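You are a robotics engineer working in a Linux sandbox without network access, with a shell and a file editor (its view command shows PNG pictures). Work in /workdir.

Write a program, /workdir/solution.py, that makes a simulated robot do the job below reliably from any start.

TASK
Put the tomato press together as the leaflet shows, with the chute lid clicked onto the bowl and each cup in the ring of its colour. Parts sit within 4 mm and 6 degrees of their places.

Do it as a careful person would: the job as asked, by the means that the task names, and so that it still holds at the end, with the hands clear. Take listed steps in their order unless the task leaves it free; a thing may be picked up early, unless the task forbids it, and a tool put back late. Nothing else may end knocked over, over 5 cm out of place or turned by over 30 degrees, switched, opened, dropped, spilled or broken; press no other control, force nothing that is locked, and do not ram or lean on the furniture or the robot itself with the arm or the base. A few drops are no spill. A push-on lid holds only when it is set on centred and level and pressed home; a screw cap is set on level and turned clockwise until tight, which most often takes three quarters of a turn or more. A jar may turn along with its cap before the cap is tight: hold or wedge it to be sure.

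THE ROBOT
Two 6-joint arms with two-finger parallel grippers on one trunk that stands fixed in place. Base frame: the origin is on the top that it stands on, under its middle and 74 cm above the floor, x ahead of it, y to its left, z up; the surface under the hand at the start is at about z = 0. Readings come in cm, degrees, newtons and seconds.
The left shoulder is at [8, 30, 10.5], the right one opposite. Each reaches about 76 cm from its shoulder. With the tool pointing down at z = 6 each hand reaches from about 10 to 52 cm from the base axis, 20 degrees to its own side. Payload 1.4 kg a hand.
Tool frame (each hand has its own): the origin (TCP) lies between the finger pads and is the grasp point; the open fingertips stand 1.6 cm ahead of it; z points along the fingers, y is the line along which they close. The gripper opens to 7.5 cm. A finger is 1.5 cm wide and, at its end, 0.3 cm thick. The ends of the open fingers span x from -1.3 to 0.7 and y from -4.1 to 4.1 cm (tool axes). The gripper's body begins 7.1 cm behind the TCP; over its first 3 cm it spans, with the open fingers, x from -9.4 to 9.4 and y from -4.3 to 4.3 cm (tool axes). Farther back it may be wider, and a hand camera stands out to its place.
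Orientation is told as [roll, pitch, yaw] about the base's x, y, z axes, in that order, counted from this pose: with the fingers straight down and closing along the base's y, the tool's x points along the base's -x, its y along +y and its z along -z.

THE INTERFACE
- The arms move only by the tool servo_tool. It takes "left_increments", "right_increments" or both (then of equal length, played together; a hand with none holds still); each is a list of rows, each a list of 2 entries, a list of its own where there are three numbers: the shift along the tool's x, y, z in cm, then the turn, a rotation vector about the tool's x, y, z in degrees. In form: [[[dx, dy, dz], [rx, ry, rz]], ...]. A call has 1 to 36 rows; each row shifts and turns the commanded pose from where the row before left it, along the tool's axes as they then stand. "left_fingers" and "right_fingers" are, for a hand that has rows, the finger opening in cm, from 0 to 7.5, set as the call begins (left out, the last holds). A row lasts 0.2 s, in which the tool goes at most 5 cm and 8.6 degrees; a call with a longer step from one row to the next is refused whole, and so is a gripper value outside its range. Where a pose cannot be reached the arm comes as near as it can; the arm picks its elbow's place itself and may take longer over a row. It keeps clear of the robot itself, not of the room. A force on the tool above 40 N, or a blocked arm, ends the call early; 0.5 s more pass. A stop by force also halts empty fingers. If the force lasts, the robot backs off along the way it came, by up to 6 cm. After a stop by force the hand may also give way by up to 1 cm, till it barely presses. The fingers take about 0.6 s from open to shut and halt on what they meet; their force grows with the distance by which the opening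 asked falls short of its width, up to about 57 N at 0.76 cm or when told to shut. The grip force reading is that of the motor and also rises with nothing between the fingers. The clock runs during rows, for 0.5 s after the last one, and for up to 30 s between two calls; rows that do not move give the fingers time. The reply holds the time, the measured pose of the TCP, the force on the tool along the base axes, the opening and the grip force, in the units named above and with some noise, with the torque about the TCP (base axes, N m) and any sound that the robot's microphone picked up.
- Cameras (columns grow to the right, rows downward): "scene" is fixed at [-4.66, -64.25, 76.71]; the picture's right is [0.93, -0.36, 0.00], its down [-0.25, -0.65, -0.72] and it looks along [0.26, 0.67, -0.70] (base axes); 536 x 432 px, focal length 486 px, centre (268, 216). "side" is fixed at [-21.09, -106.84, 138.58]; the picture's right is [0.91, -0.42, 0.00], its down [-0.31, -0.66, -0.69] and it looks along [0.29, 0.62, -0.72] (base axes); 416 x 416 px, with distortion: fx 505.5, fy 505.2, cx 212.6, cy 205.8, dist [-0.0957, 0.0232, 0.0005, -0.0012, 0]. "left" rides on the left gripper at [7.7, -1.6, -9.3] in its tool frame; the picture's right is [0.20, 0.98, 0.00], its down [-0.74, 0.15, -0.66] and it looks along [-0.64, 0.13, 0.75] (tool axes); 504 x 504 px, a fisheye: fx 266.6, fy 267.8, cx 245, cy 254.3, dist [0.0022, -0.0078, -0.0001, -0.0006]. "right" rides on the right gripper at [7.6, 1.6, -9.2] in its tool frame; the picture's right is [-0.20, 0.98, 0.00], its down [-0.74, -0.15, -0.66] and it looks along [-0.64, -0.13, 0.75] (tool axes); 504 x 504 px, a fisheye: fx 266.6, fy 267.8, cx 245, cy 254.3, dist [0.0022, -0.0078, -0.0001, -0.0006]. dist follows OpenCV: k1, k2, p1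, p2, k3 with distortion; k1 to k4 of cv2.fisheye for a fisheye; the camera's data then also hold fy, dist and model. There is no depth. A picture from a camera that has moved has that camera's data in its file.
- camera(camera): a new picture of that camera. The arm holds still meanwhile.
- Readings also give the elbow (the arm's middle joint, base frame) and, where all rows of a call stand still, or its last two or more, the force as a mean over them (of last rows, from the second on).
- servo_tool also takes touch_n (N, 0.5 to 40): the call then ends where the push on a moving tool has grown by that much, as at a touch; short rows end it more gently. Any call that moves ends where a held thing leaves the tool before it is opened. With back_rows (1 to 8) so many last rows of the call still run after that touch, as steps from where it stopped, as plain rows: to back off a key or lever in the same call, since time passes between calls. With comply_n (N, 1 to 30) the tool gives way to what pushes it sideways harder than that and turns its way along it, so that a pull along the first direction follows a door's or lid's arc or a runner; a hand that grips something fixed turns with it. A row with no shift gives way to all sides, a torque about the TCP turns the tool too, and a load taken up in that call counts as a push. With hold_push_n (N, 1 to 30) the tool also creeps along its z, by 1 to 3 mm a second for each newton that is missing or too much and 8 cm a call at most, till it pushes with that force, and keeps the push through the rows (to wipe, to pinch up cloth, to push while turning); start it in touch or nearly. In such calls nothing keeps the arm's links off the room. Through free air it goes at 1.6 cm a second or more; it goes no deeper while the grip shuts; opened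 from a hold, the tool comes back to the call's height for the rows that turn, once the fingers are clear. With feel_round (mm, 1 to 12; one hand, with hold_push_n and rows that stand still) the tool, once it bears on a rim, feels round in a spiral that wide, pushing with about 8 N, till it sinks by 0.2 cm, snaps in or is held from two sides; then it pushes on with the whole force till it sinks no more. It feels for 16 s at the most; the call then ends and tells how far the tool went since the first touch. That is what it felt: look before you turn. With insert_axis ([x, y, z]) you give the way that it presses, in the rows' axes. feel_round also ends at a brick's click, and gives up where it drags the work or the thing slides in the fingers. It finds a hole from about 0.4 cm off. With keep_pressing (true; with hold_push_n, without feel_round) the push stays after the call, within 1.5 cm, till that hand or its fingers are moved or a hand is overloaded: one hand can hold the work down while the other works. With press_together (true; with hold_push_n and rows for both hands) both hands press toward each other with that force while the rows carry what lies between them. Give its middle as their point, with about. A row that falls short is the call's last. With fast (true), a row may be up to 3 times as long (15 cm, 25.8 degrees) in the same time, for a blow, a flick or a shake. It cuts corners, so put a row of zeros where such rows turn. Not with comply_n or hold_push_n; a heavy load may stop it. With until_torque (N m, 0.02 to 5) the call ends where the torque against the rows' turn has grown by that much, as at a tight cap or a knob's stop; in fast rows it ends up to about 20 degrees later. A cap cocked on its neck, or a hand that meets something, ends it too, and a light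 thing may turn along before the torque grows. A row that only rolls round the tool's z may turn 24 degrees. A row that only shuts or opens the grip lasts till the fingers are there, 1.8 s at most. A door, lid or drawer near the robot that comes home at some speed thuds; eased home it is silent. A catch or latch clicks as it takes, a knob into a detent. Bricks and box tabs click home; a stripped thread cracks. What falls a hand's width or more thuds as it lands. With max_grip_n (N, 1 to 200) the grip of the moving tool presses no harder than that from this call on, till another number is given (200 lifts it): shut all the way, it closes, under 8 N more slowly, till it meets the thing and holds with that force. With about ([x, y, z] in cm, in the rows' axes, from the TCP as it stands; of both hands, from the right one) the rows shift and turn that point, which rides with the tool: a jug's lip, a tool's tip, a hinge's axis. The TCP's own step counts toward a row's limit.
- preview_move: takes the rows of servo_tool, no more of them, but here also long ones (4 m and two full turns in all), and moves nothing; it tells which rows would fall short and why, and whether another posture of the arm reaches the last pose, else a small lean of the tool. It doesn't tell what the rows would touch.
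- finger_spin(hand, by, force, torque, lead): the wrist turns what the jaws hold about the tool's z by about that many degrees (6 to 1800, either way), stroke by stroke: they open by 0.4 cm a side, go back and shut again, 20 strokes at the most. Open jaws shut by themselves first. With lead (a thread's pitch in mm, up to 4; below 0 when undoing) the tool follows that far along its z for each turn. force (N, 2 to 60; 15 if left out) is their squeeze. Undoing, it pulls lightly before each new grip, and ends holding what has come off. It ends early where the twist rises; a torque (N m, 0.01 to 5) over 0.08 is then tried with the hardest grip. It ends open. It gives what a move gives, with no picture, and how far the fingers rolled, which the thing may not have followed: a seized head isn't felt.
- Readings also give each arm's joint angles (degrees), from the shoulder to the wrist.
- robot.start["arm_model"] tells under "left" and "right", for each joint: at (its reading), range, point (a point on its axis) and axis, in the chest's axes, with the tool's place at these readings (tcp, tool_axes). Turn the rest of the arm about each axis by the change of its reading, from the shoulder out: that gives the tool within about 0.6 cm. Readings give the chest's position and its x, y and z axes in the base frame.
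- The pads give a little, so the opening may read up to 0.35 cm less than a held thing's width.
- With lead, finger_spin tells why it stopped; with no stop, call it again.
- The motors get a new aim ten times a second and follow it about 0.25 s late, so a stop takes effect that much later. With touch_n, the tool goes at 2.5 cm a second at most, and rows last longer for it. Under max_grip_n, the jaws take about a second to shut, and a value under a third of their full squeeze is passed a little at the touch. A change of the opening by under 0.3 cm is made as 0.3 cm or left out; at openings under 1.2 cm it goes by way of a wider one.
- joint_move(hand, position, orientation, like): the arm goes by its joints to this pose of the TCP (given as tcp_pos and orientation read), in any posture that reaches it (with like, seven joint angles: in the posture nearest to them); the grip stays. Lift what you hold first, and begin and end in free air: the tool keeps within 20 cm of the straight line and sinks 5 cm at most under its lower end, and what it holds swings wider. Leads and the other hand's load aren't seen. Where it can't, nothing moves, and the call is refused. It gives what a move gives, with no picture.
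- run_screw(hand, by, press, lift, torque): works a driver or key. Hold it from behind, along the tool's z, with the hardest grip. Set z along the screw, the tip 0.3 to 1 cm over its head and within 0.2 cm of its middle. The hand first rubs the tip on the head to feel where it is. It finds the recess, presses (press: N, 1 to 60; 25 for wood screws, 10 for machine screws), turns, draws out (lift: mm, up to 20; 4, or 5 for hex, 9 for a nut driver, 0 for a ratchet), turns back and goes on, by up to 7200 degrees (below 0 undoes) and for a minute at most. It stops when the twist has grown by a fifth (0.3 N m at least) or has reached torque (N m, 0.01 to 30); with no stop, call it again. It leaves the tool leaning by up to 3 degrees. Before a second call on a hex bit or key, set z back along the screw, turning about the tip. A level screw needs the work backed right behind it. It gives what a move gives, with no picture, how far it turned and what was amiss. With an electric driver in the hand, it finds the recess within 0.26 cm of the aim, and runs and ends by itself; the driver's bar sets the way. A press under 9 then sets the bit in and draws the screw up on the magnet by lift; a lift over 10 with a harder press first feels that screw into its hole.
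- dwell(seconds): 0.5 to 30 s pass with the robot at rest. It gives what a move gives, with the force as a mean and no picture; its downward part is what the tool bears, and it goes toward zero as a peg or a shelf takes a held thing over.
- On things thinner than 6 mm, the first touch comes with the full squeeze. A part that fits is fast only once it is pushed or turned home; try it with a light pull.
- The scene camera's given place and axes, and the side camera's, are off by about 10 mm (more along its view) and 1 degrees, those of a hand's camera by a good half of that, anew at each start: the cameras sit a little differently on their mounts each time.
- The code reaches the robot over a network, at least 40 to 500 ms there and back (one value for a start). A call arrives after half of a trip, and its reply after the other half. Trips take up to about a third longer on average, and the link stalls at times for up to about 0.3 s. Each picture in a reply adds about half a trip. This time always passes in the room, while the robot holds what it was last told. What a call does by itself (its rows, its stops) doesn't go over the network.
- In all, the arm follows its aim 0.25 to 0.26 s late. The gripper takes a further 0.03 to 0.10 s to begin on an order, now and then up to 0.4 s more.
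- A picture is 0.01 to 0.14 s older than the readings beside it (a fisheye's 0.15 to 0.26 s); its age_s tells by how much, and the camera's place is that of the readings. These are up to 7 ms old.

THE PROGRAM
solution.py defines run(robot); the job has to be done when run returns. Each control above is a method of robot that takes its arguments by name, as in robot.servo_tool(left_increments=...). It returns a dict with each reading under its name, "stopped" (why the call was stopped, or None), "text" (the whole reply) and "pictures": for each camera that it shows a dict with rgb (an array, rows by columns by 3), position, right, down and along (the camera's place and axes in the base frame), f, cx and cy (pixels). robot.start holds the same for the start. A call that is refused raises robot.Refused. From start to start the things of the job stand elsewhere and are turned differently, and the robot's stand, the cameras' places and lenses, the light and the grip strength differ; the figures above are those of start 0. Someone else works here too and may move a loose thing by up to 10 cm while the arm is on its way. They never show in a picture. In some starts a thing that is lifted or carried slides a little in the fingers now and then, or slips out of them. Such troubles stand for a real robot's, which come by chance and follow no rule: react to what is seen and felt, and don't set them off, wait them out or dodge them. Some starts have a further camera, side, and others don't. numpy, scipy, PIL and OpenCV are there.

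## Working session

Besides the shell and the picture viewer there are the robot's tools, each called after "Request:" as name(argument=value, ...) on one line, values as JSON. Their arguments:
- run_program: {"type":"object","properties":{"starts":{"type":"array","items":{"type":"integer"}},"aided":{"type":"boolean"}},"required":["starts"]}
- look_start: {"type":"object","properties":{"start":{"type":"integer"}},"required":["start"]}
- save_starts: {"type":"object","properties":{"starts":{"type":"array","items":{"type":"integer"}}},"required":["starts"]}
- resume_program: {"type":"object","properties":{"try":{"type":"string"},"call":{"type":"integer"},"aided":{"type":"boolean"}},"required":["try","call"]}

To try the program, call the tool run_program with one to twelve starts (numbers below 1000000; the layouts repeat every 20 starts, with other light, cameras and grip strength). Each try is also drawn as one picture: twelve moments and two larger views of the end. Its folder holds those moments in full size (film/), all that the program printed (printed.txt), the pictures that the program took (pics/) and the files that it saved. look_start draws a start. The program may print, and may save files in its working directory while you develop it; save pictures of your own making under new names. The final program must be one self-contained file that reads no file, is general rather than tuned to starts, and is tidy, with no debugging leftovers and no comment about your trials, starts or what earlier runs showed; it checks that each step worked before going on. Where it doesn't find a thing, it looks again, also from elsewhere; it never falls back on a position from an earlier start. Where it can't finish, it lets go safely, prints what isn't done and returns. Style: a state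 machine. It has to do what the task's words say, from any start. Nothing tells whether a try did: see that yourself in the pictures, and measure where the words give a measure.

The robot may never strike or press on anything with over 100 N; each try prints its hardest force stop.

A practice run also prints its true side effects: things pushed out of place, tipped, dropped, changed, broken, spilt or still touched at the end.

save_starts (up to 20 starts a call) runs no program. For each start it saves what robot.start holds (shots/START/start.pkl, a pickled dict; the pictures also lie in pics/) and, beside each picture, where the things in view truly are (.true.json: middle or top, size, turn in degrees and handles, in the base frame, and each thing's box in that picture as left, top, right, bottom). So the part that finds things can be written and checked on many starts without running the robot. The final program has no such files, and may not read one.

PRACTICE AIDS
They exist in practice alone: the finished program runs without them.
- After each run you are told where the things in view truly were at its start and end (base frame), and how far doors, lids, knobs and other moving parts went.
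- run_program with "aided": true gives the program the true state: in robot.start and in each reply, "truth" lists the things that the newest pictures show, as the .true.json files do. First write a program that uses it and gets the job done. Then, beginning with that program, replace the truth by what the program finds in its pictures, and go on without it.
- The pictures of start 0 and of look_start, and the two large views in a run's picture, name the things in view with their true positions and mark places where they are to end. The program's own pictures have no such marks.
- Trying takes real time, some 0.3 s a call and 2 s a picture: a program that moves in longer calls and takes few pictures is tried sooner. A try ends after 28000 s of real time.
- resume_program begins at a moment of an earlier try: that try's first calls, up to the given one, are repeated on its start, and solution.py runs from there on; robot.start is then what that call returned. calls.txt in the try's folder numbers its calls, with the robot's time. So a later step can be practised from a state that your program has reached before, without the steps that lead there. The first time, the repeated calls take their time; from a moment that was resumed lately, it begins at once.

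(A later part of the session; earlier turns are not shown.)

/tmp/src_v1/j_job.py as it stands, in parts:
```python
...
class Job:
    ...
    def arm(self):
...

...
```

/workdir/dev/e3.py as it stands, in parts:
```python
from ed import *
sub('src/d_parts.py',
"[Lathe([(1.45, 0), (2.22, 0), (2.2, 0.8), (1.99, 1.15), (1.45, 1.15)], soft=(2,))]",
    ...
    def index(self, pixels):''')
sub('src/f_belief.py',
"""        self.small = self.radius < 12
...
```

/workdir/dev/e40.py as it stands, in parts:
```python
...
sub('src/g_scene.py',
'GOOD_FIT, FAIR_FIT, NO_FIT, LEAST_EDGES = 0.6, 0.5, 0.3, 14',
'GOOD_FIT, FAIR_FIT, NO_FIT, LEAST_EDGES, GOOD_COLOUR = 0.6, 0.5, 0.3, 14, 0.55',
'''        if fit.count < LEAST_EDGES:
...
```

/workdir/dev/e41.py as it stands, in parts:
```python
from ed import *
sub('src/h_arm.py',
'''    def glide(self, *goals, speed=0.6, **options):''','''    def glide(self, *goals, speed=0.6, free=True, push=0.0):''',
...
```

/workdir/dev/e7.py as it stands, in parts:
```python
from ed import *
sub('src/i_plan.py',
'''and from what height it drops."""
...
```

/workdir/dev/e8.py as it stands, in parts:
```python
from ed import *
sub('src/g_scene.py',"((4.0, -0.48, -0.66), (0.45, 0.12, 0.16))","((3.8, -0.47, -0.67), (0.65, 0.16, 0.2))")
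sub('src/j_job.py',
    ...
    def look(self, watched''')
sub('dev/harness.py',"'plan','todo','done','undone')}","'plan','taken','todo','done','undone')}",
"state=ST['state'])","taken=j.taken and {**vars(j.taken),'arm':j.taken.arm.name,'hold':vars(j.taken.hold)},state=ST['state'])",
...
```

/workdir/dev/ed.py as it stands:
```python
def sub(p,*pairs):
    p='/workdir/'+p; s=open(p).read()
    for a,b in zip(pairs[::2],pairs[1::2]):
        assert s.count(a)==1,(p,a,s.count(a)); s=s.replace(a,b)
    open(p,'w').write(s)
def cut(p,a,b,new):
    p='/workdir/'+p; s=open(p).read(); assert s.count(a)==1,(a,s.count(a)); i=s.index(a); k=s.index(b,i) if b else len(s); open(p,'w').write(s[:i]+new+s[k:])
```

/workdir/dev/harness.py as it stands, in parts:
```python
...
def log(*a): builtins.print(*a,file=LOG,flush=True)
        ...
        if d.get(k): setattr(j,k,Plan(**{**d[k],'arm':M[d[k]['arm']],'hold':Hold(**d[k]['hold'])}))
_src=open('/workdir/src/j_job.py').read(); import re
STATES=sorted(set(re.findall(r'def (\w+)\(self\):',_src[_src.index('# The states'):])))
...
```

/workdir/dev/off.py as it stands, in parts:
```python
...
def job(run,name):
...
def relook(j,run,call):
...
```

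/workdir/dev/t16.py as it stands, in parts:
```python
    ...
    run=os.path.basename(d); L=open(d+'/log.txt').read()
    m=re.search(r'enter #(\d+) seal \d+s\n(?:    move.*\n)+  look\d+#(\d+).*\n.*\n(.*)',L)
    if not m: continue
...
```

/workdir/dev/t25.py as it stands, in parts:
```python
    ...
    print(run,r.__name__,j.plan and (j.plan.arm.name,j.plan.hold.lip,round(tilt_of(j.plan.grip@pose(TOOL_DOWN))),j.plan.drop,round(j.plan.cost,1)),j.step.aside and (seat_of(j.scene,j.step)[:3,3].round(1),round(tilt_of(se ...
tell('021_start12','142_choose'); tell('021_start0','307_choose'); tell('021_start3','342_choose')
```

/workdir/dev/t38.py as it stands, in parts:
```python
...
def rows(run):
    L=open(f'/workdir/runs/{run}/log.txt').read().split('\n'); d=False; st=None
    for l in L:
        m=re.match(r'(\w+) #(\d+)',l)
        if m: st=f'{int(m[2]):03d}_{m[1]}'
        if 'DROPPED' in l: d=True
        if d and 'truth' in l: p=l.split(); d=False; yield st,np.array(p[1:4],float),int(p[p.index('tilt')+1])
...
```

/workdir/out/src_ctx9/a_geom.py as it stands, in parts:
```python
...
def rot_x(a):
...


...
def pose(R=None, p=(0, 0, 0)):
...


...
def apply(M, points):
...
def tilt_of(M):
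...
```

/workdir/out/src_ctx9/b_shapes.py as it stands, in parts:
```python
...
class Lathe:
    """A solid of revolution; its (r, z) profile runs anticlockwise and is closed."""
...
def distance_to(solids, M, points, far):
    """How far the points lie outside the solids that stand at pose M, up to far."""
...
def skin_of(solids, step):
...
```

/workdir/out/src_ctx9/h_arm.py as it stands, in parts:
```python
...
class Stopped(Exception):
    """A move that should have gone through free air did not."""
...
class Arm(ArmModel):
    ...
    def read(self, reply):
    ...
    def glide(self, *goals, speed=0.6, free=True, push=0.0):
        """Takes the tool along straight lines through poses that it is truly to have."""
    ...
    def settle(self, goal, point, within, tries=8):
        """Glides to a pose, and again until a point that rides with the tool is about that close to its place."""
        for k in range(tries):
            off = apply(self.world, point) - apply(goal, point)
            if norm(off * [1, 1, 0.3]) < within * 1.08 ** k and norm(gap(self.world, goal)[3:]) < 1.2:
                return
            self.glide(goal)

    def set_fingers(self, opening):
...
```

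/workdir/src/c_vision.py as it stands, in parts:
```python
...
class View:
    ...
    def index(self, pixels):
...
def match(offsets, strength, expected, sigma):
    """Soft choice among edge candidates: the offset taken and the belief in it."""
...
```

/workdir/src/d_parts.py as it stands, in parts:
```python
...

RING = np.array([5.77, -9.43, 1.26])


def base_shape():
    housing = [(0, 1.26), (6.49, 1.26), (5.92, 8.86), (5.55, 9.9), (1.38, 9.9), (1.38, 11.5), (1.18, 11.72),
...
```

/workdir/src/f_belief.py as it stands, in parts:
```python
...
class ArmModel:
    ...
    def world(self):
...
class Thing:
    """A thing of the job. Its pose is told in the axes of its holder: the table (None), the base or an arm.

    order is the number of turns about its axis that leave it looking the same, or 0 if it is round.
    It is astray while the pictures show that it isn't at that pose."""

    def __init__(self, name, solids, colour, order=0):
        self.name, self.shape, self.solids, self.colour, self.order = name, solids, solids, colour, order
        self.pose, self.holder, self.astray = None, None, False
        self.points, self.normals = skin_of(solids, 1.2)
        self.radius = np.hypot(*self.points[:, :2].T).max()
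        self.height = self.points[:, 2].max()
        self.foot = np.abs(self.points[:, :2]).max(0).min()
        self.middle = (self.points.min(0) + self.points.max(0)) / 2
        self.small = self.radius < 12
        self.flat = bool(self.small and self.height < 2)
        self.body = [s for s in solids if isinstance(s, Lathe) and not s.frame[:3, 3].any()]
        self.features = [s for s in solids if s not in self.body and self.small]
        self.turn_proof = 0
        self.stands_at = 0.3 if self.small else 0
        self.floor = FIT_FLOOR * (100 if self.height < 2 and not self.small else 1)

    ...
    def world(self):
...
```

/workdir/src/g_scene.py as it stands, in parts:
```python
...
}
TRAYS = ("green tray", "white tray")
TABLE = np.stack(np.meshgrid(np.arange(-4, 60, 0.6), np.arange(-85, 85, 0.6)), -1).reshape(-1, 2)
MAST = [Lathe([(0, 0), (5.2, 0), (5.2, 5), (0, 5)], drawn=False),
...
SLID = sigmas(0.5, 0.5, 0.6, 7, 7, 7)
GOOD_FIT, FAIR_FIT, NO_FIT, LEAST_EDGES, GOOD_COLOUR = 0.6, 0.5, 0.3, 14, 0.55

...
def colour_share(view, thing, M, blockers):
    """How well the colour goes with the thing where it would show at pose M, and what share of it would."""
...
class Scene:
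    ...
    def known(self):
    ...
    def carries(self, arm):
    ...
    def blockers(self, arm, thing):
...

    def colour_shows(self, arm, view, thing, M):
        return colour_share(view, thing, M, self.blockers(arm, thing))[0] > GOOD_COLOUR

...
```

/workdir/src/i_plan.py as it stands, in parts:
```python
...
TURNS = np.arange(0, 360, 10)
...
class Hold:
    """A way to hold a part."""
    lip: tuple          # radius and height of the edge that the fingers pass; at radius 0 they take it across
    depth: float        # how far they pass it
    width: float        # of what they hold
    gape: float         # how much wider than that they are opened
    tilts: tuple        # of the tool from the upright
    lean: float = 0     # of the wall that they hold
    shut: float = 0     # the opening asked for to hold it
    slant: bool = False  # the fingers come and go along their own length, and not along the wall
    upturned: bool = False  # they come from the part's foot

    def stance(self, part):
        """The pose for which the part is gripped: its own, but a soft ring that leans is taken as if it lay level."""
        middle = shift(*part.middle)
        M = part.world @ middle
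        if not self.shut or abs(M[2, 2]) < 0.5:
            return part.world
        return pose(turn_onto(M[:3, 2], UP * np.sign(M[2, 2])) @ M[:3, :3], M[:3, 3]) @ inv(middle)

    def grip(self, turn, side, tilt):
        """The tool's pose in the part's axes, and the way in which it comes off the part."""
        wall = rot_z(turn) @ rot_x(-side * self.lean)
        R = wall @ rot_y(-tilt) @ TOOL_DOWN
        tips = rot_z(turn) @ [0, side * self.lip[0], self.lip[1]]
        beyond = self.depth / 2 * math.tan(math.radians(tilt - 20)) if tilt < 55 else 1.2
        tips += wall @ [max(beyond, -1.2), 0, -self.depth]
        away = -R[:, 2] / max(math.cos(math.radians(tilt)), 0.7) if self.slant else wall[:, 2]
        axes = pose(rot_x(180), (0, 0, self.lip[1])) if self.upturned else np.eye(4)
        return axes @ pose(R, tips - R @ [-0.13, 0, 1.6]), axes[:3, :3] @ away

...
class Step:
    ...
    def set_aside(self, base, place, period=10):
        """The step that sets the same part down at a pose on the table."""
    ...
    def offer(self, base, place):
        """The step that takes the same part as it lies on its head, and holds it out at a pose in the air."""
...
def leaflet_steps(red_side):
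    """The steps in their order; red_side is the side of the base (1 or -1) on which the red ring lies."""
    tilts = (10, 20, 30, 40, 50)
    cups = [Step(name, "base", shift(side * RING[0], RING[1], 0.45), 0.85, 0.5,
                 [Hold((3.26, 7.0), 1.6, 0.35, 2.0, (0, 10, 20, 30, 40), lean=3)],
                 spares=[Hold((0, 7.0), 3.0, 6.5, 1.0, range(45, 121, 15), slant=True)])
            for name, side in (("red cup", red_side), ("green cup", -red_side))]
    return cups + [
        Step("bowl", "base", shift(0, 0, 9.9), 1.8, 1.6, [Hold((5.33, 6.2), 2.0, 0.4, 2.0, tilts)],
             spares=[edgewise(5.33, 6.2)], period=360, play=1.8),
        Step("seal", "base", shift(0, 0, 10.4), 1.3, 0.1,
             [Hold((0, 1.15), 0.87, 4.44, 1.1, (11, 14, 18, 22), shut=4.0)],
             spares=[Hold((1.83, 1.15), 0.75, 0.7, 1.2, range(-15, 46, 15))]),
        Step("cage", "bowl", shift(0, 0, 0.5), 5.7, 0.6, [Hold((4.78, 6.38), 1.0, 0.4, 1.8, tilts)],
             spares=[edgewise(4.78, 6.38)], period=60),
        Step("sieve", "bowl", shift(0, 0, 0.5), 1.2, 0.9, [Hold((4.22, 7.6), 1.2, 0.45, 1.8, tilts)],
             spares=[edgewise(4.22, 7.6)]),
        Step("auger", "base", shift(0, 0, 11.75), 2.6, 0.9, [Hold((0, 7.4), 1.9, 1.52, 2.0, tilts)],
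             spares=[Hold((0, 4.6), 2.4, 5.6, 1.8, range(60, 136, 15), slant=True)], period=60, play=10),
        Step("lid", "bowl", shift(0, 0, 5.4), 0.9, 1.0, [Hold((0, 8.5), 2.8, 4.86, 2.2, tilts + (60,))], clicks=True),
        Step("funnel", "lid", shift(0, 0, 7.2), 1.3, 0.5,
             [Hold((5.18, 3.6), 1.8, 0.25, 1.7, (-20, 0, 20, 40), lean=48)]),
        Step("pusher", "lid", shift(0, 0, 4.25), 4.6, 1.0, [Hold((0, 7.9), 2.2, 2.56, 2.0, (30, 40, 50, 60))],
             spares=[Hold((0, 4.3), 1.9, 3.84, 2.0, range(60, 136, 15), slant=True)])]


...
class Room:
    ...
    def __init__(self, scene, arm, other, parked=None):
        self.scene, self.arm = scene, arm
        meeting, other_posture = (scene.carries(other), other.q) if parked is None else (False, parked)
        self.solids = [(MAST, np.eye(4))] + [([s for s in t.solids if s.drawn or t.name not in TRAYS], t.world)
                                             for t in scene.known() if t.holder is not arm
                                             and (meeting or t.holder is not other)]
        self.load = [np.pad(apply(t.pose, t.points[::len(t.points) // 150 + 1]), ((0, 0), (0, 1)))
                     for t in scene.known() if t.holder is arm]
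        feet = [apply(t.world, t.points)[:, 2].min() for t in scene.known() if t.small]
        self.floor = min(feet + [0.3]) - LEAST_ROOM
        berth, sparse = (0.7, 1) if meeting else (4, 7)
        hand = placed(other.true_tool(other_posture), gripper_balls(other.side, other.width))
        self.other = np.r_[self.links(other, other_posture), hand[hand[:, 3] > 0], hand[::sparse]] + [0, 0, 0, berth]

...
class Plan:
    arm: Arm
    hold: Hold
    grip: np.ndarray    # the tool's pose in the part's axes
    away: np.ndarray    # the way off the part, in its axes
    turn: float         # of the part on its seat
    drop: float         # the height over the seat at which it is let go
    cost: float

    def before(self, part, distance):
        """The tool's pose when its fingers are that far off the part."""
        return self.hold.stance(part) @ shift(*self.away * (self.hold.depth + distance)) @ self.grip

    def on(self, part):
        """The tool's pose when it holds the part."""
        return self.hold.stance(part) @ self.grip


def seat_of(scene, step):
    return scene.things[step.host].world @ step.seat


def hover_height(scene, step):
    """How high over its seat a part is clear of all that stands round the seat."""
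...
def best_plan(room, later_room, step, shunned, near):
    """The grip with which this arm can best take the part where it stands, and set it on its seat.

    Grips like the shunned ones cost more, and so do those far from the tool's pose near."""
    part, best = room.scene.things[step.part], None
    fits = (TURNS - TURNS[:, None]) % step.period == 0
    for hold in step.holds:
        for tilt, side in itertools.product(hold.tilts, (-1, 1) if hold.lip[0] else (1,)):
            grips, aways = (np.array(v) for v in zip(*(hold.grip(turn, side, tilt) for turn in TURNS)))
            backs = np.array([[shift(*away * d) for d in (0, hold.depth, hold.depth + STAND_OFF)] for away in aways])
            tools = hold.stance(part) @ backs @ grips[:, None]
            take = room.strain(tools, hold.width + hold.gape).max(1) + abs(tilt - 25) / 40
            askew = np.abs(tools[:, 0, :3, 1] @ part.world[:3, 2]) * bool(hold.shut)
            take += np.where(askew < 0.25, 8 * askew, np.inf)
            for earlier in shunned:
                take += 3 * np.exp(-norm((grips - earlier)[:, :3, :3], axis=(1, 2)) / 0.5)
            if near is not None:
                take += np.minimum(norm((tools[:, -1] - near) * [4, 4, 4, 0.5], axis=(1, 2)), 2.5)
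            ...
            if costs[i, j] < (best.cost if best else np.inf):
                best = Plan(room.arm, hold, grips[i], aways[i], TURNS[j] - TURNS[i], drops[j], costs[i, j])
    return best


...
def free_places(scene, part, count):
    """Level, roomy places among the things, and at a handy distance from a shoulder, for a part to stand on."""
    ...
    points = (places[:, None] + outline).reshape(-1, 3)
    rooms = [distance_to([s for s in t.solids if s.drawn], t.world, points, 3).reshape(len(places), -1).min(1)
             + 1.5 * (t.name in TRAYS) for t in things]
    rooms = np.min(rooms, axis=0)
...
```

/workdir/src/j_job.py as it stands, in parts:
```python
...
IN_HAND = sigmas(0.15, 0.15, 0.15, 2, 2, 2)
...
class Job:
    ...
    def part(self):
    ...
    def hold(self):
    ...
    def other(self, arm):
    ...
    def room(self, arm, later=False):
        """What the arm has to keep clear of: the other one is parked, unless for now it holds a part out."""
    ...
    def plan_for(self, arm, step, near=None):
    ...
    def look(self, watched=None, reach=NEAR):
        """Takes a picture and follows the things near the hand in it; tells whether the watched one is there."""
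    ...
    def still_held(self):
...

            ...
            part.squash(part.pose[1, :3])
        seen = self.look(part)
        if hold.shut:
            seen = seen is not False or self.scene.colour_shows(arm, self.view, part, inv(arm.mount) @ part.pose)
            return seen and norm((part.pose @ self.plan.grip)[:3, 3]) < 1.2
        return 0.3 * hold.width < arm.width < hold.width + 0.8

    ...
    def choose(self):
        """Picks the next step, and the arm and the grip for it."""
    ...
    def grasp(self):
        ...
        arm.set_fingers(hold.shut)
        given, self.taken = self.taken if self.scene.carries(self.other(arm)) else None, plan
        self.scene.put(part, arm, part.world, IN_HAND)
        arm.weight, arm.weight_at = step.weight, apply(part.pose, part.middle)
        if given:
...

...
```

```bash
cd /workdir && for s in 17:128 19:122 14:165; do r=${s%:*}; n=${s#*:}; echo "=== $r"; awk -v n=$n 'match($0,/#[0-9]+/){c=substr($0,RSTART+1,RLENGTH-1)+0} c>=n && c<=n+16 && !/move#/' runs/027_start$r/log.txt | cut -c1-110 | head -44; done
```

```text
=== 17
  look36#129 l True seal 0.89/114 d0.66 a42.3; seal 0.79/76 d0.25 a0.5; green cup 0.82/89 d0.16 a0.5; red cup 
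     truth -13.45 -5.87 1.60 [-0.3, 3.6] tilt 31 yaw 23.0 | est -13.42 -5.88 1.60 yaw 42
  plan left tilt 14 drop 0.5 cost 18.4
grasp #129 seal 885s
  look37#131 l True seal 0.78/77 d0.08 a0.3; green cup 0.81/93 d0.11 a0.3; red cup 0.82/44 d0.02 a0.1; base 0.
     truth -13.45 -5.87 1.60 [-0.3, 3.6] tilt 31 yaw 23.0 | est -13.43 -5.88 1.62 yaw 42
    fingers 4.00 -> 4.01 0.9
  look38#136 l True seal 0.78/74 d0.14 a1.1; green cup 0.81/74 d0.07 a0.1; red cup 0.83/39 d0.03 a0.2; base 0.
     inhand -0.25 0.29 0.02 16.51 23.75 0.17 | off seat -13.64 -5.94 -7.46 tilt 28.8 yaw 41.9
     truth -13.45 -5.97 3.50 [1.6, 5.3] tilt 28 yaw 23.0 | est -13.35 -5.92 3.46 yaw 42
carry #136 seal 915s
DROPPED at row 9 of 36 30.29 28.79 11.14
  look39#140 l True seal 0.65/70 d0.98 a6.6; red cup 0.64/29 d0.04 a0.0; base 0.74/98 d0.13 a0.2; bowl 0.71/23
     inhand -0.73 0.48 0.60 21.40 28.21 0.11 | off seat 0.30 -0.71 7.36 tilt 5.9 yaw 119.9
     truth -15.59 -7.83 1.50 [0.2, 2.8] tilt 13 yaw 57.0 | est 0.31 -0.65 18.36 yaw 120
  plan left tilt 14 drop 1.1 cost 18.4
enter #140 seal 942s
  look40#143 l None red cup 0.85/21 d0.19 a0.1; base 0.82/70 d0.10 a0.3; bowl 0.63/139 d0.05 a0.2; lid 0.68/83
     inhand -0.73 0.48 0.60 21.40 28.21 0.11 | off seat 0.51 0.76 3.34 tilt 3.1 yaw 120.2
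     truth -15.59 -7.83 1.50 [0.2, 2.8] tilt 13 yaw 57.0 | est 0.50 0.74 14.34 yaw 120
=== 19
  look32#122 l True seal 0.88/113 d0.37 a41.5; seal 0.76/75 d0.30 a0.6; green cup 0.79/63 d0.14 a0.5; red cup 
     truth -13.70 -3.95 1.70 [-0.3, 3.7] tilt 33 yaw -74.0 | est -13.60 -4.05 1.66 yaw 79
  plan left tilt 18 drop 0.3 cost 18.1
grasp #122 seal 764s
  look33#124 l True seal 0.74/75 d0.14 a0.6; green cup 0.84/53 d0.09 a0.3; red cup 0.68/40 d0.04 a0.1; base 0.
     truth -13.70 -3.95 1.70 [-0.3, 3.7] tilt 33 yaw -74.0 | est -13.61 -4.05 1.68 yaw 79
    fingers 4.00 -> 4.0 1.4
  look34#130 l True seal 0.74/38 d0.17 a0.8; green cup 0.78/53 d0.11 a0.3; red cup 0.74/35 d0.03 a0.0; base 0.
     inhand 0.21 0.30 0.11 32.16 6.69 0.61 | off seat -13.92 -4.16 -7.41 tilt 32.9 yaw 79.5
     truth -13.72 -4.25 3.60 [1.5, 5.6] tilt 34 yaw -77.0 | est -13.60 -4.16 3.50 yaw 80
carry #130 seal 787s
DROPPED at row 5 of 35 30.05 24.25 8.60
  look35#134 l True seal 0.55/73 d0.54 a4.2; red cup 0.92/14 d0.16 a0.1; base 0.71/67 d0.17 a0.3; bowl 0.81/23
     inhand -0.07 0.01 -0.10 36.34 7.13 -0.45 | off seat 0.77 0.00 6.87 tilt 3.5 yaw 158.5
     truth -15.45 -4.63 1.50 [0.2, 2.9] tilt 15 yaw -59.0 | est 0.78 0.04 17.87 yaw 158
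  plan left tilt 18 drop 0.7 cost 18.1
enter #134 seal 812s
  look36#137 l None red cup 0.95/20 d0.15 a0.0; base 0.64/72 d0.09 a0.3; bowl 0.51/139 d0.11 a0.5; cage 0.75/7
     inhand -0.07 0.01 -0.10 36.34 7.13 -0.45 | off seat 0.52 0.98 3.73 tilt 3.6 yaw 160.9
     truth -15.45 -4.63 1.50 [0.2, 2.9] tilt 15 yaw -59.0 | est 0.49 0.95 14.73 yaw 161
=== 14
  look43#166 r True seal 0.79/72 d0.12 a0.2; green cup 0.87/43 d0.04 a0.1; base 0.85/185 d0.07 a0.1; bowl 0.89
     truth -14.49 -2.34 1.70 [-0.4, 3.7] tilt 32 yaw 106.0 | est -14.41 -2.56 1.70 yaw 13
  plan right tilt 11 drop 0.3 cost 27.9
grasp #167 seal 1070s
  look44#169 r True seal 0.79/75 d0.19 a0.2; base 0.88/128 d0.15 a0.1; cage 0.76/417 d0.28 a0.0
     truth -14.49 -2.34 1.70 [-0.4, 3.7] tilt 32 yaw 106.0 | est -14.41 -2.55 1.70 yaw 13
    fingers 4.00 -> 4.03 0.6
  look45#176 r True seal 0.83/67 d0.32 a4.8; green cup 0.84/25 d0.04 a0.1; base 0.86/106 d0.14 a0.2; cage 0.77
     inhand -0.18 0.10 0.34 2.63 33.34 0.96 | off seat -14.35 -2.64 -7.22 tilt 33.0 yaw 12.5
     truth -13.99 -2.37 3.50 [1.5, 5.5] tilt 31 yaw 114.0 | est -14.03 -2.59 3.68 yaw 12
carry #176 seal 1108s
    ## servo_tool {'right_fingers': 6.0} heard: thud
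DROPPED at row 15 of 47 33.01 -7.83 17.88
  look46#180 r True seal 0.68/49 d0.49 a5.6; green cup 0.70/42 d0.16 a0.1; base 0.76/96 d0.13 a0.1; bowl 0.72/
     inhand -0.52 0.23 0.46 2.58 39.00 0.73 | off seat -0.13 -0.47 7.07 tilt 5.0 yaw 119.3
     truth -43.18 -3.44 1.00 [0.4, 1.6] tilt 180 yaw 171.0 | est -0.16 -0.43 18.07 yaw 119
  plan right tilt 11 drop 0.7 cost 27.9
enter #180 seal 1140s
```

```bash
cd /workdir && export OMP_NUM_THREADS=1 OPENBLAS_NUM_THREADS=1 && cat > dev/t42.py <<'E'
from off import *
import builtins
print=lambda *a:None
res=[]
for run in sorted(glob.glob('/workdir/runs/02[2457]_*')):
    run=os.path.basename(run); L=open(f'/workdir/runs/{run}/log.txt').read().split('\n'); look=None
    for l in L:
        m=re.match(r'  look\d+#(\d+)',l)
        if m: look=int(m[1]); ok=None; line=l
        if l.startswith('     truth') and look:
            p=l.split(); 
            try: ok=norm(np.array(p[1:4],float)-np.array(p[p.index('est')+1:p.index('est')+4],float))<1.5
            except Exception: ok=None
        m=re.match(r'(carry|enter) #(\d+) seal',l)
        if m and look==int(m[2]):
            try:
                j=job(run,f'{int(m[2]):03d}_{m[1]}'); v=relook(j,run,look)
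            except Exception as e: builtins.print(run,l,repr(e)[:60]); continue
            t=j.part; a=j.arm
            if t.holder is not a: continue
            t.colour=LOOKS['seal'][2]
            c,sh=colour_share(v,t,inv(a.mount)@t.pose,j.scene.blockers(a,t))
            res.append((c,sh,ok,run,l))
res.sort(key=lambda r:r[0])
for r in res[:22]: builtins.print('%.2f %.2f'%r[:2],*r[2:])
builtins.print(len(res),np.percentile([r[0] for r in res],[25,50,75]))
E
cd dev && python t42.py
```

```text
0.00 0.00 False 027_start19 carry #154 seal 897s
0.04 1.00 False 027_start19 enter #134 seal 812s
0.04 0.90 False 027_start14 enter #180 seal 1140s
0.04 0.90 False 027_start17 enter #140 seal 942s
0.05 1.00 False 027_start14 carry #202 seal 1221s
0.09 1.00 False 027_start15 carry #136 seal 845s
0.09 1.00 False 025_start1 carry #170 seal 765s
0.10 0.40 False 027_start17 carry #160 seal 1026s
0.10 0.91 False 027_start14 carry #200 seal 1214s
0.53 0.90 True 024_start53 carry #94 seal 438s
0.59 0.53 True 025_start3 carry #139 seal 659s
0.61 0.50 True 025_start9 carry #133 seal 609s
0.66 0.97 True 024_start39 enter #115 seal aside 539s
0.68 0.97 True 022_start26 enter #90 seal 666s
0.70 0.97 True 025_start9 carry #154 seal 687s
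0.70 0.94 True 025_start9 carry #82 seal 413s
0.70 0.94 True 027_start11 carry #192 seal aside 1268s
0.70 0.94 True 027_start16 carry #178 seal aside 1204s
0.70 0.97 True 025_start4 carry #118 seal 586s
0.70 0.90 True 025_start1 carry #89 seal 423s
0.70 0.90 True 025_start1 carry #89 seal aside 424s
0.71 0.94 True 027_start9 carry #88 seal 530s
186 [0.76 0.82 0.85]
```

```bash
cd /workdir && export OMP_NUM_THREADS=1 OPENBLAS_NUM_THREADS=1 && cat > dev/ed1.py <<'E'
from ed import *
sub('src/d_parts.py',"RING = np.array([5.77, -9.43, 1.26])\n","""RING = np.array([5.77, -9.43, 1.26])
TRAYS = ("green tray", "white tray")
CAGE_WALL = Lathe([(4.58, 0), (4.97, 0), (4.97, 6.38), (4.58, 6.38)])
""")
sub('src/g_scene.py','''TRAYS = ("green tray", "white tray")\n''','',
"GOOD_FIT, FAIR_FIT, NO_FIT, LEAST_EDGES, GOOD_COLOUR = 0.6, 0.5, 0.3, 14, 0.55","GOOD_FIT, FAIR_FIT, NO_FIT, LEAST_EDGES = 0.6, 0.5, 0.3, 14\nGOOD_COLOUR, FAINT_COLOUR = 0.55, 0.3",
'''    def colour_shows(self, arm, view, thing, M):
        return colour_share(view, thing, M, self.blockers(arm, thing))[0] > GOOD_COLOUR''',
'''    def colour_shows(self, arm, view, thing, M, least=GOOD_COLOUR):
        return colour_share(view, thing, M, self.blockers(arm, thing))[0] > least''')
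sub('src/f_belief.py','''    It is astray while the pictures show that it isn't at that pose."""''','''    bulk is what the arms keep clear of. It is astray while the pictures show that it isn't at its pose."""''',
"        self.points, self.normals = skin_of(solids, 1.2)\n","""        self.bulk = [s for s in solids if s.drawn or name not in TRAYS] + [CAGE_WALL] * (name == "cage")
        self.points, self.normals = skin_of(solids, 1.2)
""")
sub('src/i_plan.py','''[([s for s in t.solids if s.drawn or t.name not in TRAYS], t.world)
                                             for t in scene.known() if t.holder is not arm
                                             and (meeting or t.holder is not other)]''','''[(t.bulk, t.world) for t in scene.known()
                                             if t.holder is not arm and (meeting or t.holder is not other)]''',
'''distance_to([s for s in t.solids if s.drawn], t.world, points, 3).reshape(len(places), -1).min(1)
             + 1.5 * (t.name in TRAYS) for t in things]''','''distance_to(t.bulk, t.world, points, 3).reshape(len(places), -1).min(1) + 1.5 * (t.name in TRAYS)
             for t in things]''')
sub('src/j_job.py','''        seen = self.look(part)
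        if hold.shut:
            seen = seen is not False or self.scene.colour_shows(arm, self.view, part, inv(arm.mount) @ part.pose)
''','''        self.look(part)
        if hold.shut:
            seen = self.scene.colour_shows(arm, self.view, part, inv(arm.mount) @ part.pose, FAINT_COLOUR)
''')
sub('src/h_arm.py','''        for k in range(tries):
            off = apply(self.world, point) - apply(goal, point)
            if norm(off * [1, 1, 0.3]) < within * 1.08 ** k and norm(gap(self.world, goal)[3:]) < 1.2:
                return
            self.glide(goal)
''','''        last = np.inf
        for k in range(tries):
            off = apply(self.world, point) - apply(goal, point)
            if norm(off * [1, 1, 0.3]) < within * 1.08 ** k and norm(gap(self.world, goal)[3:]) < 1.2:
                return
            if k > 1 and norm(off) > max(0.8 * last, 0.65):
                raise Stopped("something is in its way")
            last = norm(off)
            self.glide(goal)
''')
E
cd dev && python ed1.py; grep -n "def load" -A22 harness.py; cat > t43.py <<'E'
from off import *
import builtins,sys
print=lambda *a:None
for run in sorted(sum((glob.glob(f'/workdir/runs/{a}') for a in sys.argv[1:]),[])):
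    run=os.path.basename(run); L=open(f'/workdir/runs/{run}/log.txt').read().split('\n'); seek=False
    for l in L:
        if l.startswith('     truth'): tr=l
        if l.startswith('seek'): seek=True
        m=re.match(r'choose #(\d+) seal',l)
        if m and seek:
            seek=False; j=job(run,f'{int(m[1]):03d}_choose'); t=j.part; t0=time.time()
            r=j.choose(); way=[r.__name__]
            while r.__name__ in('relay','turn_over'): r=r(); way.append(r.__name__)
            builtins.print(run,m[1],' '.join(tr.split()[1:4]),'tilt %.0f'%tilt_of(t.world),'>'.join(way),f'{j.plan.arm.name} lip {j.plan.hold.lip[0]} tilt {tilt_of(j.plan.on(t)@pose(TOOL_DOWN)):.0f} cost {j.plan.cost:.1f}' if r.__name__=='reach' else '',f'{time.time()-t0:.0f}s',flush=True)
E
(python t43.py '027_start?' '027_start1[0-3]' > /tmp/a.txt 2>&1 & python t43.py '027_start1[4-9]' > /tmp/b.txt 2>&1; wait; cat /tmp/a.txt /tmp/b.txt)
```

```text
72:def load(j,d):
73-    b=j.scene.belief; M={**j.arms,**j.scene.things,None:None}
74-    b.cov=d['cov']; b.rows={M[n]:r for n,r in d['rows'].items()}; ST['calls']=d['calls']; ST['looks']=d['looks']; j.scene.red_side=d['red']
75-    for n,a in d['arms'].items(): vars(j.arms[n]).update(a)
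76-    for n,(p,h,tp,fr,*ast) in d['things'].items():
77-        t=M[n]; t.pose,t.holder,t.turn_proof=p,M[h],tp; t.astray=bool(ast and ast[0])
78-    S={s.part:s for s in leaflet_steps(math.copysign(1,d['red']))}
79-    for k,v in d['steps'].items(): setattr(j,k,[S[s] if isinstance(s,str) else S[s[0]].offer(j.scene.base,j.scene.base.world@s[1]) if s[3:]==(True,) else S[s[0]].set_aside(j.scene.base,j.scene.base.world@s[1],s[2]) for s in v])
80-    vars(j).update(d['job']); j.arm=M[d['arm']]
81-    if d['view'] is not None: j.view=View({**d['view'],'rgb':cv2.imdecode(d['view']['rgb'],1) if d['view']['rgb'].ndim<3 else d['view']['rgb']})
82-    for k in('plan','taken'):
83-        if d.get(k): setattr(j,k,Plan(**{**d[k],'arm':M[d[k]['arm']],'hold':Hold(**d[k]['hold'])}))
84-_src=open('/workdir/src/j_job.py').read(); import re
85-STATES=sorted(set(re.findall(r'def (\w+)\(self\):',_src[_src.index('# The states'):])))
86-def wraps(n):
87-    f=getattr(Job,n)
88-    def g(j):
89-        ST['state']=n; d=dump(j)
90-        if d['view'] is not None: d['view']={**d['view'],'rgb':cv2.imencode('.jpg',j.view.rgb,[1,97 if n in('seek','lost') else 30])[1]}
91-        pickle.dump(d,open(f'state{ST["calls"]:03d}_{n}.pkl','wb'))
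92-        log(f'{n} #{ST["calls"]}',(j.step.part+' aside'*j.step.aside) if j.todo else '',f'{time.time()-T0:.0f}s')
93-        if n=='choose' and j.todo and j.step.part==CFG.get('until'): return None
94-        r=f(j)
seal: no grip takes it from where it is to its seat
027_start10 99 -10.83 -1.64 1.80 tilt 39 relay>reach right lip 1.83 tilt 38 cost 10.2 20s
027_start10 142 13.51 -11.96 1.60 tilt 32 reach right lip 0 tilt 14 cost 15.8 1s
027_start11 105 -23.36 -4.39 1.00 tilt 0 reach left lip 0 tilt 11 cost 13.3 1s
027_start11 118 -23.36 -4.19 1.00 tilt 1 reach left lip 0 tilt 14 cost 15.6 1s
027_start11 142 -21.41 -5.65 1.00 tilt 1 reach left lip 0 tilt 11 cost 13.9 1s
027_start11 164 -7.83 -3.73 1.90 tilt 179 turn_over>reach left lip 1.83 tilt 1 cost 14.0 5s
027_start12 82 0.04 -0.30 13.10 tilt 0 reach left lip 0 tilt 11 cost 12.7 1s
027_start12 94 -21.42 -4.78 1.00 tilt 0 reach left lip 0 tilt 11 cost 14.1 1s
027_start12 116 -19.57 -3.78 1.00 tilt 0 reach left lip 0 tilt 11 cost 14.5 1s
027_start12 140 -18.07 -1.95 1.00 tilt 1 reach left lip 0 tilt 11 cost 15.9 1s
027_start12 163 -18.43 -1.23 1.00 tilt 1 reach left lip 0 tilt 14 cost 16.7 0s
027_start13 100 -20.77 -11.42 1.00 tilt 1 reach left lip 0 tilt 22 cost 22.1 0s
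027_start13 123 -16.58 -11.74 1.80 tilt 151 turn_over>reach left lip 0 tilt 0 cost 10.2 3s
027_start13 134 -16.68 -11.74 1.90 tilt 39 reach left lip 0 tilt 14 cost 18.4 0s
seal: no grip takes it from where it is to its seat
027_start13 156 -18.18 -11.66 1.50 tilt 16 relay>reach left lip 0 tilt 0 cost 12.9 6s
027_start8 104 -16.56 -8.96 1.60 tilt 19 reach left lip 0 tilt 11 cost 14.0 1s
027_start8 127 -16.61 -8.35 1.60 tilt 17 reach left lip 0 tilt 11 cost 14.1 1s
027_start8 138 -17.80 -8.07 2.30 tilt 127 turn_over>reach left lip 0 tilt 15 cost 10.0 2s
027_start8 140 -18.85 -8.80 1.00 tilt 180 turn_over>reach left lip 1.83 tilt 0 cost 10.9 2s
027_start8 208 20.29 -8.13 1.00 tilt 1 reach left lip 0 tilt 14 cost 12.1 1s
027_start9 101 -13.86 -4.84 1.70 tilt 140 turn_over>reach left lip 0 tilt 15 cost 14.1 3s
027_start9 177 13.10 -7.73 1.60 tilt 144 turn_over>reach right lip 0 tilt 30 cost 15.6 3s
027_start14 103 -21.65 -7.17 1.00 tilt 1 reach right lip 0 tilt 14 cost 10.8 2s
seal: no grip takes it from where it is to its seat
027_start14 130 -14.49 -2.34 1.70 tilt 33 relay>give_up  13s
027_start14 214 -43.18 -3.44 1.00 tilt 178 turn_over>reach left lip 1.83 tilt 2 cost 9.2 3s
027_start15 100 -16.40 -9.57 1.60 tilt 17 reach left lip 0 tilt 11 cost 14.7 1s
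027_start15 122 -13.45 -6.17 1.30 tilt 18 reach left lip 0 tilt 18 cost 15.4 1s
027_start16 149 -9.60 -4.03 1.90 tilt 178 turn_over>reach right lip 1.83 tilt 2 cost 11.3 3s
027_start16 216 -24.95 -4.26 1.00 tilt 0 reach right lip 0 tilt 14 cost 11.7 1s
027_start16 243 -23.90 -3.53 1.00 tilt 1 reach right lip 0 tilt 14 cost 12.9 1s
027_start17 81 -0.05 -0.40 13.10 tilt 0 reach left lip 0 tilt 14 cost 13.6 1s
027_start17 103 -12.34 -5.38 1.90 tilt 2 reach left lip 0 tilt 22 cost 15.5 1s
027_start17 126 -13.45 -5.87 1.60 tilt 30 reach left lip 0 tilt 18 cost 20.9 1s
027_start18 104 -18.61 -10.44 1.00 tilt 0 reach left lip 0 tilt 11 cost 18.4 1s
027_start18 170 -18.27 -9.65 1.00 tilt 0 reach left lip 0 tilt 14 cost 20.3 1s
027_start18 204 -18.45 -9.24 1.00 tilt 0 reach left lip 0 tilt 11 cost 18.0 1s
027_start18 217 -18.55 -9.24 1.00 tilt 0 reach left lip 0 tilt 11 cost 17.3 1s
027_start19 97 -0.01 -0.29 13.10 tilt 0 reach left lip 0 tilt 18 cost 13.6 1s
027_start19 119 -13.70 -3.95 1.70 tilt 33 reach left lip 0 tilt 18 cost 18.5 1s
027_start19 165 -15.45 -4.63 1.50 tilt 15 reach left lip 0 tilt 18 cost 13.9 0s
027_start19 187 -16.19 -6.58 1.40 tilt 13 reach left lip 0 tilt 18 cost 13.2 1s
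```

```bash
cd /workdir/dev && export OMP_NUM_THREADS=1 OPENBLAS_NUM_THREADS=1 && cat > t44.py <<'E'
from off import *
import builtins,sys
print=lambda *a:None
for run,st in (('027_start14','130_choose'),('027_start9','179_choose'),('027_start10','142_choose'),('027_start19','119_choose'),('027_start13','156_choose')):
    j=job(run,st); t=j.part; j.todo=[x for x in j.todo if not x.aside]
    up=tilt_of(t.world)>120
    for lean,gape in ((0,1.2),(25,1.2),(-25,1.2),(25,1.6),(-25,1.6)):
        h=Hold((1.83, 1.15), 0.75, 0.7, gape, range(-15, 46, 15),lean=lean,slant=True,upturned=up)
        place=MEETINGS[0] if up else free_places(j.scene,t,1)[0]
        step=dataclasses.replace(j.step.offer(j.scene.base,place) if up else j.step.set_aside(j.scene.base,place),holds=[h])
        out=[]
        for a in j.arms.values():
            p=j.plan_for(a,step)
            out.append(f'{a.name} '+(f'tilt {tilt_of(p.on(t)@pose(TOOL_DOWN)):.0f} cost {p.cost:.1f}' if p else '-'))
        builtins.print(run,'%.0f'%tilt_of(t.world),lean,gape,out,flush=True)
E
python t44.py
```

```text
027_start14 33 0 1.2 ['left -', 'right -']
027_start14 33 25 1.2 ['left tilt 10 cost 11.9', 'right tilt 27 cost 11.1']
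027_start14 33 -25 1.2 ['left -', 'right -']
027_start14 33 25 1.6 ['left tilt 10 cost 11.0', 'right tilt 27 cost 10.3']
027_start14 33 -25 1.6 ['left -', 'right tilt 17 cost 18.2']
027_start9 146 0 1.2 ['left -', 'right -']
027_start9 146 25 1.2 ['left tilt 10 cost 7.6', 'right -']
027_start9 146 -25 1.2 ['left -', 'right -']
027_start9 146 25 1.6 ['left tilt 10 cost 7.1', 'right -']
027_start9 146 -25 1.6 ['left -', 'right -']
027_start10 32 0 1.2 ['left -', 'right -']
027_start10 32 25 1.2 ['left -', 'right tilt 8 cost 11.1']
027_start10 32 -25 1.2 ['left -', 'right -']
027_start10 32 25 1.6 ['left -', 'right tilt 8 cost 10.3']
027_start10 32 -25 1.6 ['left -', 'right -']
027_start19 33 0 1.2 ['left -', 'right -']
027_start19 33 25 1.2 ['left tilt 10 cost 11.3', 'right tilt 29 cost 14.1']
027_start19 33 -25 1.2 ['left -', 'right -']
027_start19 33 25 1.6 ['left tilt 10 cost 10.6', 'right tilt 29 cost 13.3']
027_start19 33 -25 1.6 ['left -', 'right -']
027_start13 16 0 1.2 ['left tilt 16 cost 14.8', 'right -']
027_start13 16 25 1.2 ['left tilt 9 cost 11.9', 'right -']
027_start13 16 -25 1.2 ['left -', 'right -']
027_start13 16 25 1.6 ['left tilt 9 cost 10.9', 'right -']
027_start13 16 -25 1.6 ['left tilt 14 cost 14.8', 'right -']
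```

```bash
cd /workdir/dev && export OMP_NUM_THREADS=1 OPENBLAS_NUM_THREADS=1 && cat > ed1.py <<'E'
from ed import *
sub('src/i_plan.py','''    upturned: bool = False  # they come from the part's foot
''','''    upturned: bool = False  # they come from the part's foot
    askew: float = 0    # they come at this angle to the wall, and turn the part by it as they shut
''',
"rot_x(-side * self.lean)","rot_x(-side * (self.lean + self.askew))",
'''             spares=[Hold((1.83, 1.15), 0.75, 0.7, 1.2, range(-15, 46, 15))]),''',
'''             spares=[Hold((1.83, 1.15), 0.75, 0.7, 1.2, range(-15, 46, 15)),
                     Hold((1.83, 1.15), 0.75, 0.7, 1.6, range(-15, 46, 15), slant=True, askew=25)]),''',
'''    hold: Hold
    grip: np.ndarray ''','''    hold: Hold
    choice: tuple       # of the hold's turns, sides and tilts
    grip: np.ndarray ''',
'''        return self.hold.stance(part) @ self.grip

''','''        return self.hold.stance(part) @ self.grip

    def righted(self):
        """The plan for the part as it sits once the fingers are shut."""
        grip, away = dataclasses.replace(self.hold, askew=0).grip(*self.choice)
        return dataclasses.replace(self, grip=grip, away=away)

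''',
'''                best = Plan(room.arm, hold, grips[i], aways[i], TURNS[j] - TURNS[i], drops[j], costs[i, j])''',
'''                best = Plan(room.arm, hold, (TURNS[i], side, tilt), grips[i], aways[i],
                            TURNS[j] - TURNS[i], drops[j], costs[i, j])''',
'''            askew = np.abs(tools[:, 0, :3, 1] @ part.world[:3, 2]) * bool(hold.shut)
            take += np.where(askew < 0.25, 8 * askew, np.inf)''',
'''            skew = np.abs(tools[:, 0, :3, 1] @ part.world[:3, 2]) * bool(hold.shut)
            take += np.where(skew < 0.25, 8 * skew, np.inf) + hold.askew / 10''')
sub('src/j_job.py','''        given, self.taken = self.taken if self.scene.carries(self.other(arm)) else None, plan
        self.scene.put(part, arm, part.world, IN_HAND)
''','''        given = self.taken if self.scene.carries(self.other(arm)) else None
        self.plan = self.taken = plan.righted()
        self.scene.put(part, arm, part.world @ plan.grip @ inv(self.plan.grip), IN_HAND)
''')
sub('dev/harness.py',"Plan(**{**d[k],","Plan(**{'choice':(0,1,0),**d[k],")
E
python ed1.py; sed -i 's/^for run in sorted/print=lambda *a,**k:None\nfor run in sorted/' t43.py; python t43.py 027_start14 027_start9 027_start13 2>&1 | tail -12
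```

```text
027_start13 100 -20.77 -11.42 1.00 tilt 1 reach left lip 0 tilt 22 cost 22.1 0s
027_start13 123 -16.58 -11.74 1.80 tilt 151 turn_over>reach left lip 0 tilt 0 cost 10.2 8s
027_start13 134 -16.68 -11.74 1.90 tilt 39 reach left lip 0 tilt 14 cost 18.4 1s
seal: no grip takes it from where it is to its seat
027_start13 156 -18.18 -11.66 1.50 tilt 16 relay>reach left lip 0 tilt 0 cost 12.9 13s
027_start14 103 -21.65 -7.17 1.00 tilt 1 reach right lip 0 tilt 14 cost 10.8 2s
seal: no grip takes it from where it is to its seat
027_start14 130 -14.49 -2.34 1.70 tilt 33 relay>reach right lip 1.83 tilt 27 cost 12.6 28s
027_start14 214 -43.18 -3.44 1.00 tilt 178 turn_over>reach left lip 1.83 tilt 2 cost 9.2 7s
027_start9 101 -13.86 -4.84 1.70 tilt 140 turn_over>reach right lip 1.83 tilt 30 cost 11.3 9s
027_start9 177 13.10 -7.73 1.60 tilt 144 turn_over>reach left lip 1.83 tilt 11 cost 10.1 10s
```

```bash
cd /workdir && echo '{"resume":"/workdir/runs/027_start14/state130_choose.pkl","until":"cage"}' > dev/cfg.json
```

```text
(no output)
```

Request:
resume_program(try="027_start14", call=130, aided=true)

```text
start 14: the program ran to its end; ended at 538 s after 50 calls; force stops 0; side effects: none; picture: runs/028_start14/film.png
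truly, at the start (base frame, cm): tomato press base middle [33.9, -21.2, 7.5], turned -87.0 degrees; green skin cup middle [24.7, -45.6, 3.9], turned -76.0 degrees; red sauce cup middle [30.1, -64.8, 3.9], turned -64.0 degrees; press bowl middle [38.1, 16.4, 3.5], turned -89.0 degrees; shaft seal middle [28.6, 0.2, 1.0], turned 30.0 degrees; wiper cage middle [39.2, 0.8, 3.6], turned -89.0 degrees; sieve basket middle [23.1, 17.8, 4.2], turned -89.0 degrees; press auger middle [7.4, -59.5, 3.7], turned 38.0 degrees; feed funnel middle [41.9, -57.5, 2.2], turned -83.0 degrees; tomato pusher middle [19.8, 7.6, 4.4], turned 166.0 degrees; chute lid middle [40.1, -44.5, 4.7], turned -76.0 degrees; white drying tray middle [35.3, -53.3, 0.6], turned -76.0 degrees; green drying tray middle [32.1, 9.1, 0.6], turned -89.0 degrees
truly, at the end (base frame, cm): tomato press base middle [33.9, -21.2, 7.5], turned -87.0 degrees; green skin cup middle [27.3, -15.8, 4.0], turned 7.0 degrees; red sauce cup middle [27.8, -27.2, 4.0], turned 24.0 degrees; press bowl middle [36.5, -21.0, 13.1], turned -88.0 degrees; shaft seal middle [36.9, -21.0, 11.1], turned -72.0 degrees; wiper cage middle [39.2, 0.8, 3.6], turned -89.0 degrees; sieve basket middle [23.1, 17.8, 4.2], turned -89.0 degrees; press auger middle [7.4, -59.5, 3.7], turned 38.0 degrees; feed funnel middle [41.9, -57.5, 2.2], turned -83.0 degrees; tomato pusher middle [19.8, 7.6, 4.4], turned 166.0 degrees; chute lid middle [40.1, -44.5, 4.7], turned -76.0 degrees; press leaflet middle [59.4, -20.3, 13.3], turned -91.0 degrees; green drying tray middle [32.1, 9.1, 0.6], turned -89.0 degrees; white drying tray middle [35.3, -53.3, 0.6], turned -76.0 degrees
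seal: no grip takes it from where it is to its seat
seal: it isn't where it was
seal: it isn't in the fingers
```

```bash
cd /workdir && grep -v "move#" runs/028_start14/log.txt | cut -c1-120 | head -42; echo '{"resume":"/workdir/runs/027_start9/state177_choose.pkl","until":"cage"}' > dev/cfg.json
```

```text
choose #130 seal 1s
!! seal: no grip takes it from where it is to its seat
relay #130 seal 1s
reach #130 seal aside 29s
  look35#132 r True seal 0.87/92 d0.07 a0.6; green cup 0.79/81 d0.06 a0.4; base 0.79/173 d0.09 a0.2; bowl 0.76/66 d0.04 
     truth -14.49 -2.34 1.70 [-0.4, 3.7] tilt 33 yaw 106.0 | est -14.42 -2.54 1.63 yaw 13
  plan right tilt 29 drop 0.5 cost 12.7
grasp #132 seal aside 65s
  look36#134 r True seal 0.84/91 d0.09 a0.2; green cup 0.80/66 d0.08 a0.1; base 0.72/169 d0.09 a0.1; bowl 0.76/23 d0.03 
     truth -14.49 -2.34 1.70 [-0.4, 3.7] tilt 33 yaw 106.0 | est -14.43 -2.52 1.62 yaw 13
    fingers 0.00 -> 0.76 54.7
  look37#139 r True seal 0.82/82 d0.23 a3.4; green cup 0.85/59 d0.05 a0.1; base 0.74/162 d0.10 a0.1; bowl 0.89/24 d0.02 
     inhand -0.01 -0.00 -0.14 -0.38 -3.23 0.11 | off seat -45.90 6.62 3.16 tilt 11.0 yaw 8.2
     truth -13.99 -2.37 4.10 [3.0, 5.2] tilt 11 yaw 107.0 | est -13.99 -2.40 4.05 yaw 8
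carry #139 seal aside 88s
  look38#142 r True seal 0.80/81 d0.10 a0.4; funnel 0.74/197 d0.08 a0.5; lid 0.72/115 d0.13 a0.4; auger 0.72/50 d0.03 a0
     inhand 0.00 0.06 -0.19 -0.04 -3.48 0.12 | off seat 0.20 -0.30 2.48 tilt 0.3 yaw -90.9
     truth 31.80 -9.57 3.50 [2.9, 4.1] tilt 0 yaw 8.0 | est 32.04 -9.21 3.38 yaw -91
  plan right tilt 15 drop 0.0 cost 12.7
enter #142 seal aside 120s
  look39#144 r True seal 0.79/80 d0.03 a0.2; funnel 0.73/184 d0.15 a0.2; lid 0.76/110 d0.05 a0.5; auger 0.68/37 d0.14 a0
     inhand 0.01 0.08 -0.20 0.09 -3.55 0.13 | off seat -0.16 -0.01 1.08 tilt 0.3 yaw -90.0
     truth 31.42 -9.25 2.20 [1.6, 2.8] tilt 0 yaw 9.0 | est 31.68 -8.92 1.99 yaw -90
lower #145 seal aside 136s
release #146 seal aside 139s
    fingers 1.50 -> 1.46 0.1
check #148 seal aside 144s
  look40#149 r True seal 0.60/82 d1.81 a1.4; funnel 0.75/192 d0.06 a0.2; lid 0.75/128 d0.04 a0.4; auger 0.76/51 d0.03 a0
     truth 31.30 -9.65 3.20 [2.6, 3.9] tilt 1 yaw 10.0 | est 32.26 -9.61 2.38 yaw -90
choose #149 seal 148s
  plan right tilt 14 drop 0.5 cost 8.4
reach #149 seal 149s
  look41#151 r False seal 0.05/108 d0.02 a0.1 MISS; funnel 0.74/169 d0.11 a0.2; lid 0.81/134 d0.09 a0.2; auger 0.80/48 d
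     truth 31.03 -8.93 1.00 [0.4, 1.6] tilt 0 yaw 21.0 | est 32.26 -9.60 2.38 yaw -90
!! seal: it isn't where it was
  plan right tilt 14 drop 0.5 cost 8.4
seek #151 seal 159s
    find seal {'fallen': True} True 34.71 -52.55 0.10 tilt 1
choose #151 seal 165s
  plan right tilt 14 drop 0.5 cost 10.5
reach #151 seal 166s
  look42#153 r True seal 0.90/109 d0.37 a29.7; seal 0.85/73 d0.19 a0.5; funnel 0.70/95 d0.12 a0.1; lid 0.84/168 d0.07 a0
```

Request:
resume_program(try="027_start9", call=177, aided=true)

```text
start 9: the program ran to its end; ended at 851 s after 111 calls; force stops 0; side effects: none; picture: runs/029_start9/film.png
truly, at the start (base frame, cm): tomato press base middle [33.2, 8.8, 7.5], turned -86.0 degrees; green skin cup middle [27.5, -10.7, 3.9], turned 22.0 degrees; red sauce cup middle [25.9, -20.6, 3.9], turned -90.0 degrees; press bowl middle [36.2, 46.1, 3.5], turned -85.0 degrees; shaft seal middle [25.7, 27.3, 1.0], turned 31.0 degrees; wiper cage middle [38.4, 30.6, 3.6], turned -85.0 degrees; sieve basket middle [20.9, 48.5, 4.2], turned -16.0 degrees; press auger middle [23.4, -31.9, 4.1], turned -58.0 degrees; feed funnel middle [36.2, -30.3, 2.2], turned 87.0 degrees; tomato pusher middle [22.0, 36.0, 4.4], turned -85.0 degrees; chute lid middle [41.2, -13.2, 4.7], turned -90.0 degrees; white drying tray middle [34.4, -20.6, 0.6], turned -90.0 degrees; green drying tray middle [30.7, 38.4, 0.6], turned -85.0 degrees; press leaflet middle [60.4, 10.5, 13.3], turned -86.0 degrees
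truly, at the end (base frame, cm): tomato press base middle [33.2, 8.8, 7.5], turned -86.0 degrees; green skin cup middle [26.5, 14.1, 4.0], turned 45.0 degrees; red sauce cup middle [27.3, 2.7, 4.0], turned -84.0 degrees; press bowl middle [35.8, 9.0, 13.1], turned -87.0 degrees; shaft seal middle [36.3, 9.0, 11.1], turned 96.0 degrees; wiper cage middle [38.4, 30.6, 3.6], turned -85.0 degrees; sieve basket middle [20.9, 48.5, 4.2], turned -16.0 degrees; press auger middle [23.4, -32.0, 4.1], turned -58.0 degrees; feed funnel middle [36.2, -30.4, 2.2], turned 87.0 degrees; tomato pusher middle [22.0, 36.0, 4.4], turned -85.0 degrees; chute lid middle [41.2, -13.2, 4.7], turned -90.0 degrees; press leaflet middle [60.4, 10.5, 13.3], turned -86.0 degrees; green drying tray middle [30.7, 38.4, 0.6], turned -85.0 degrees; white drying tray middle [34.4, -20.6, 0.6], turned -90.0 degrees
seal: no grip takes it from where it is to its seat
seal: it left the fingers over its seat
seal: it isn't to be seen on its seat
seal: as it is held, it can't be set on its seat
```

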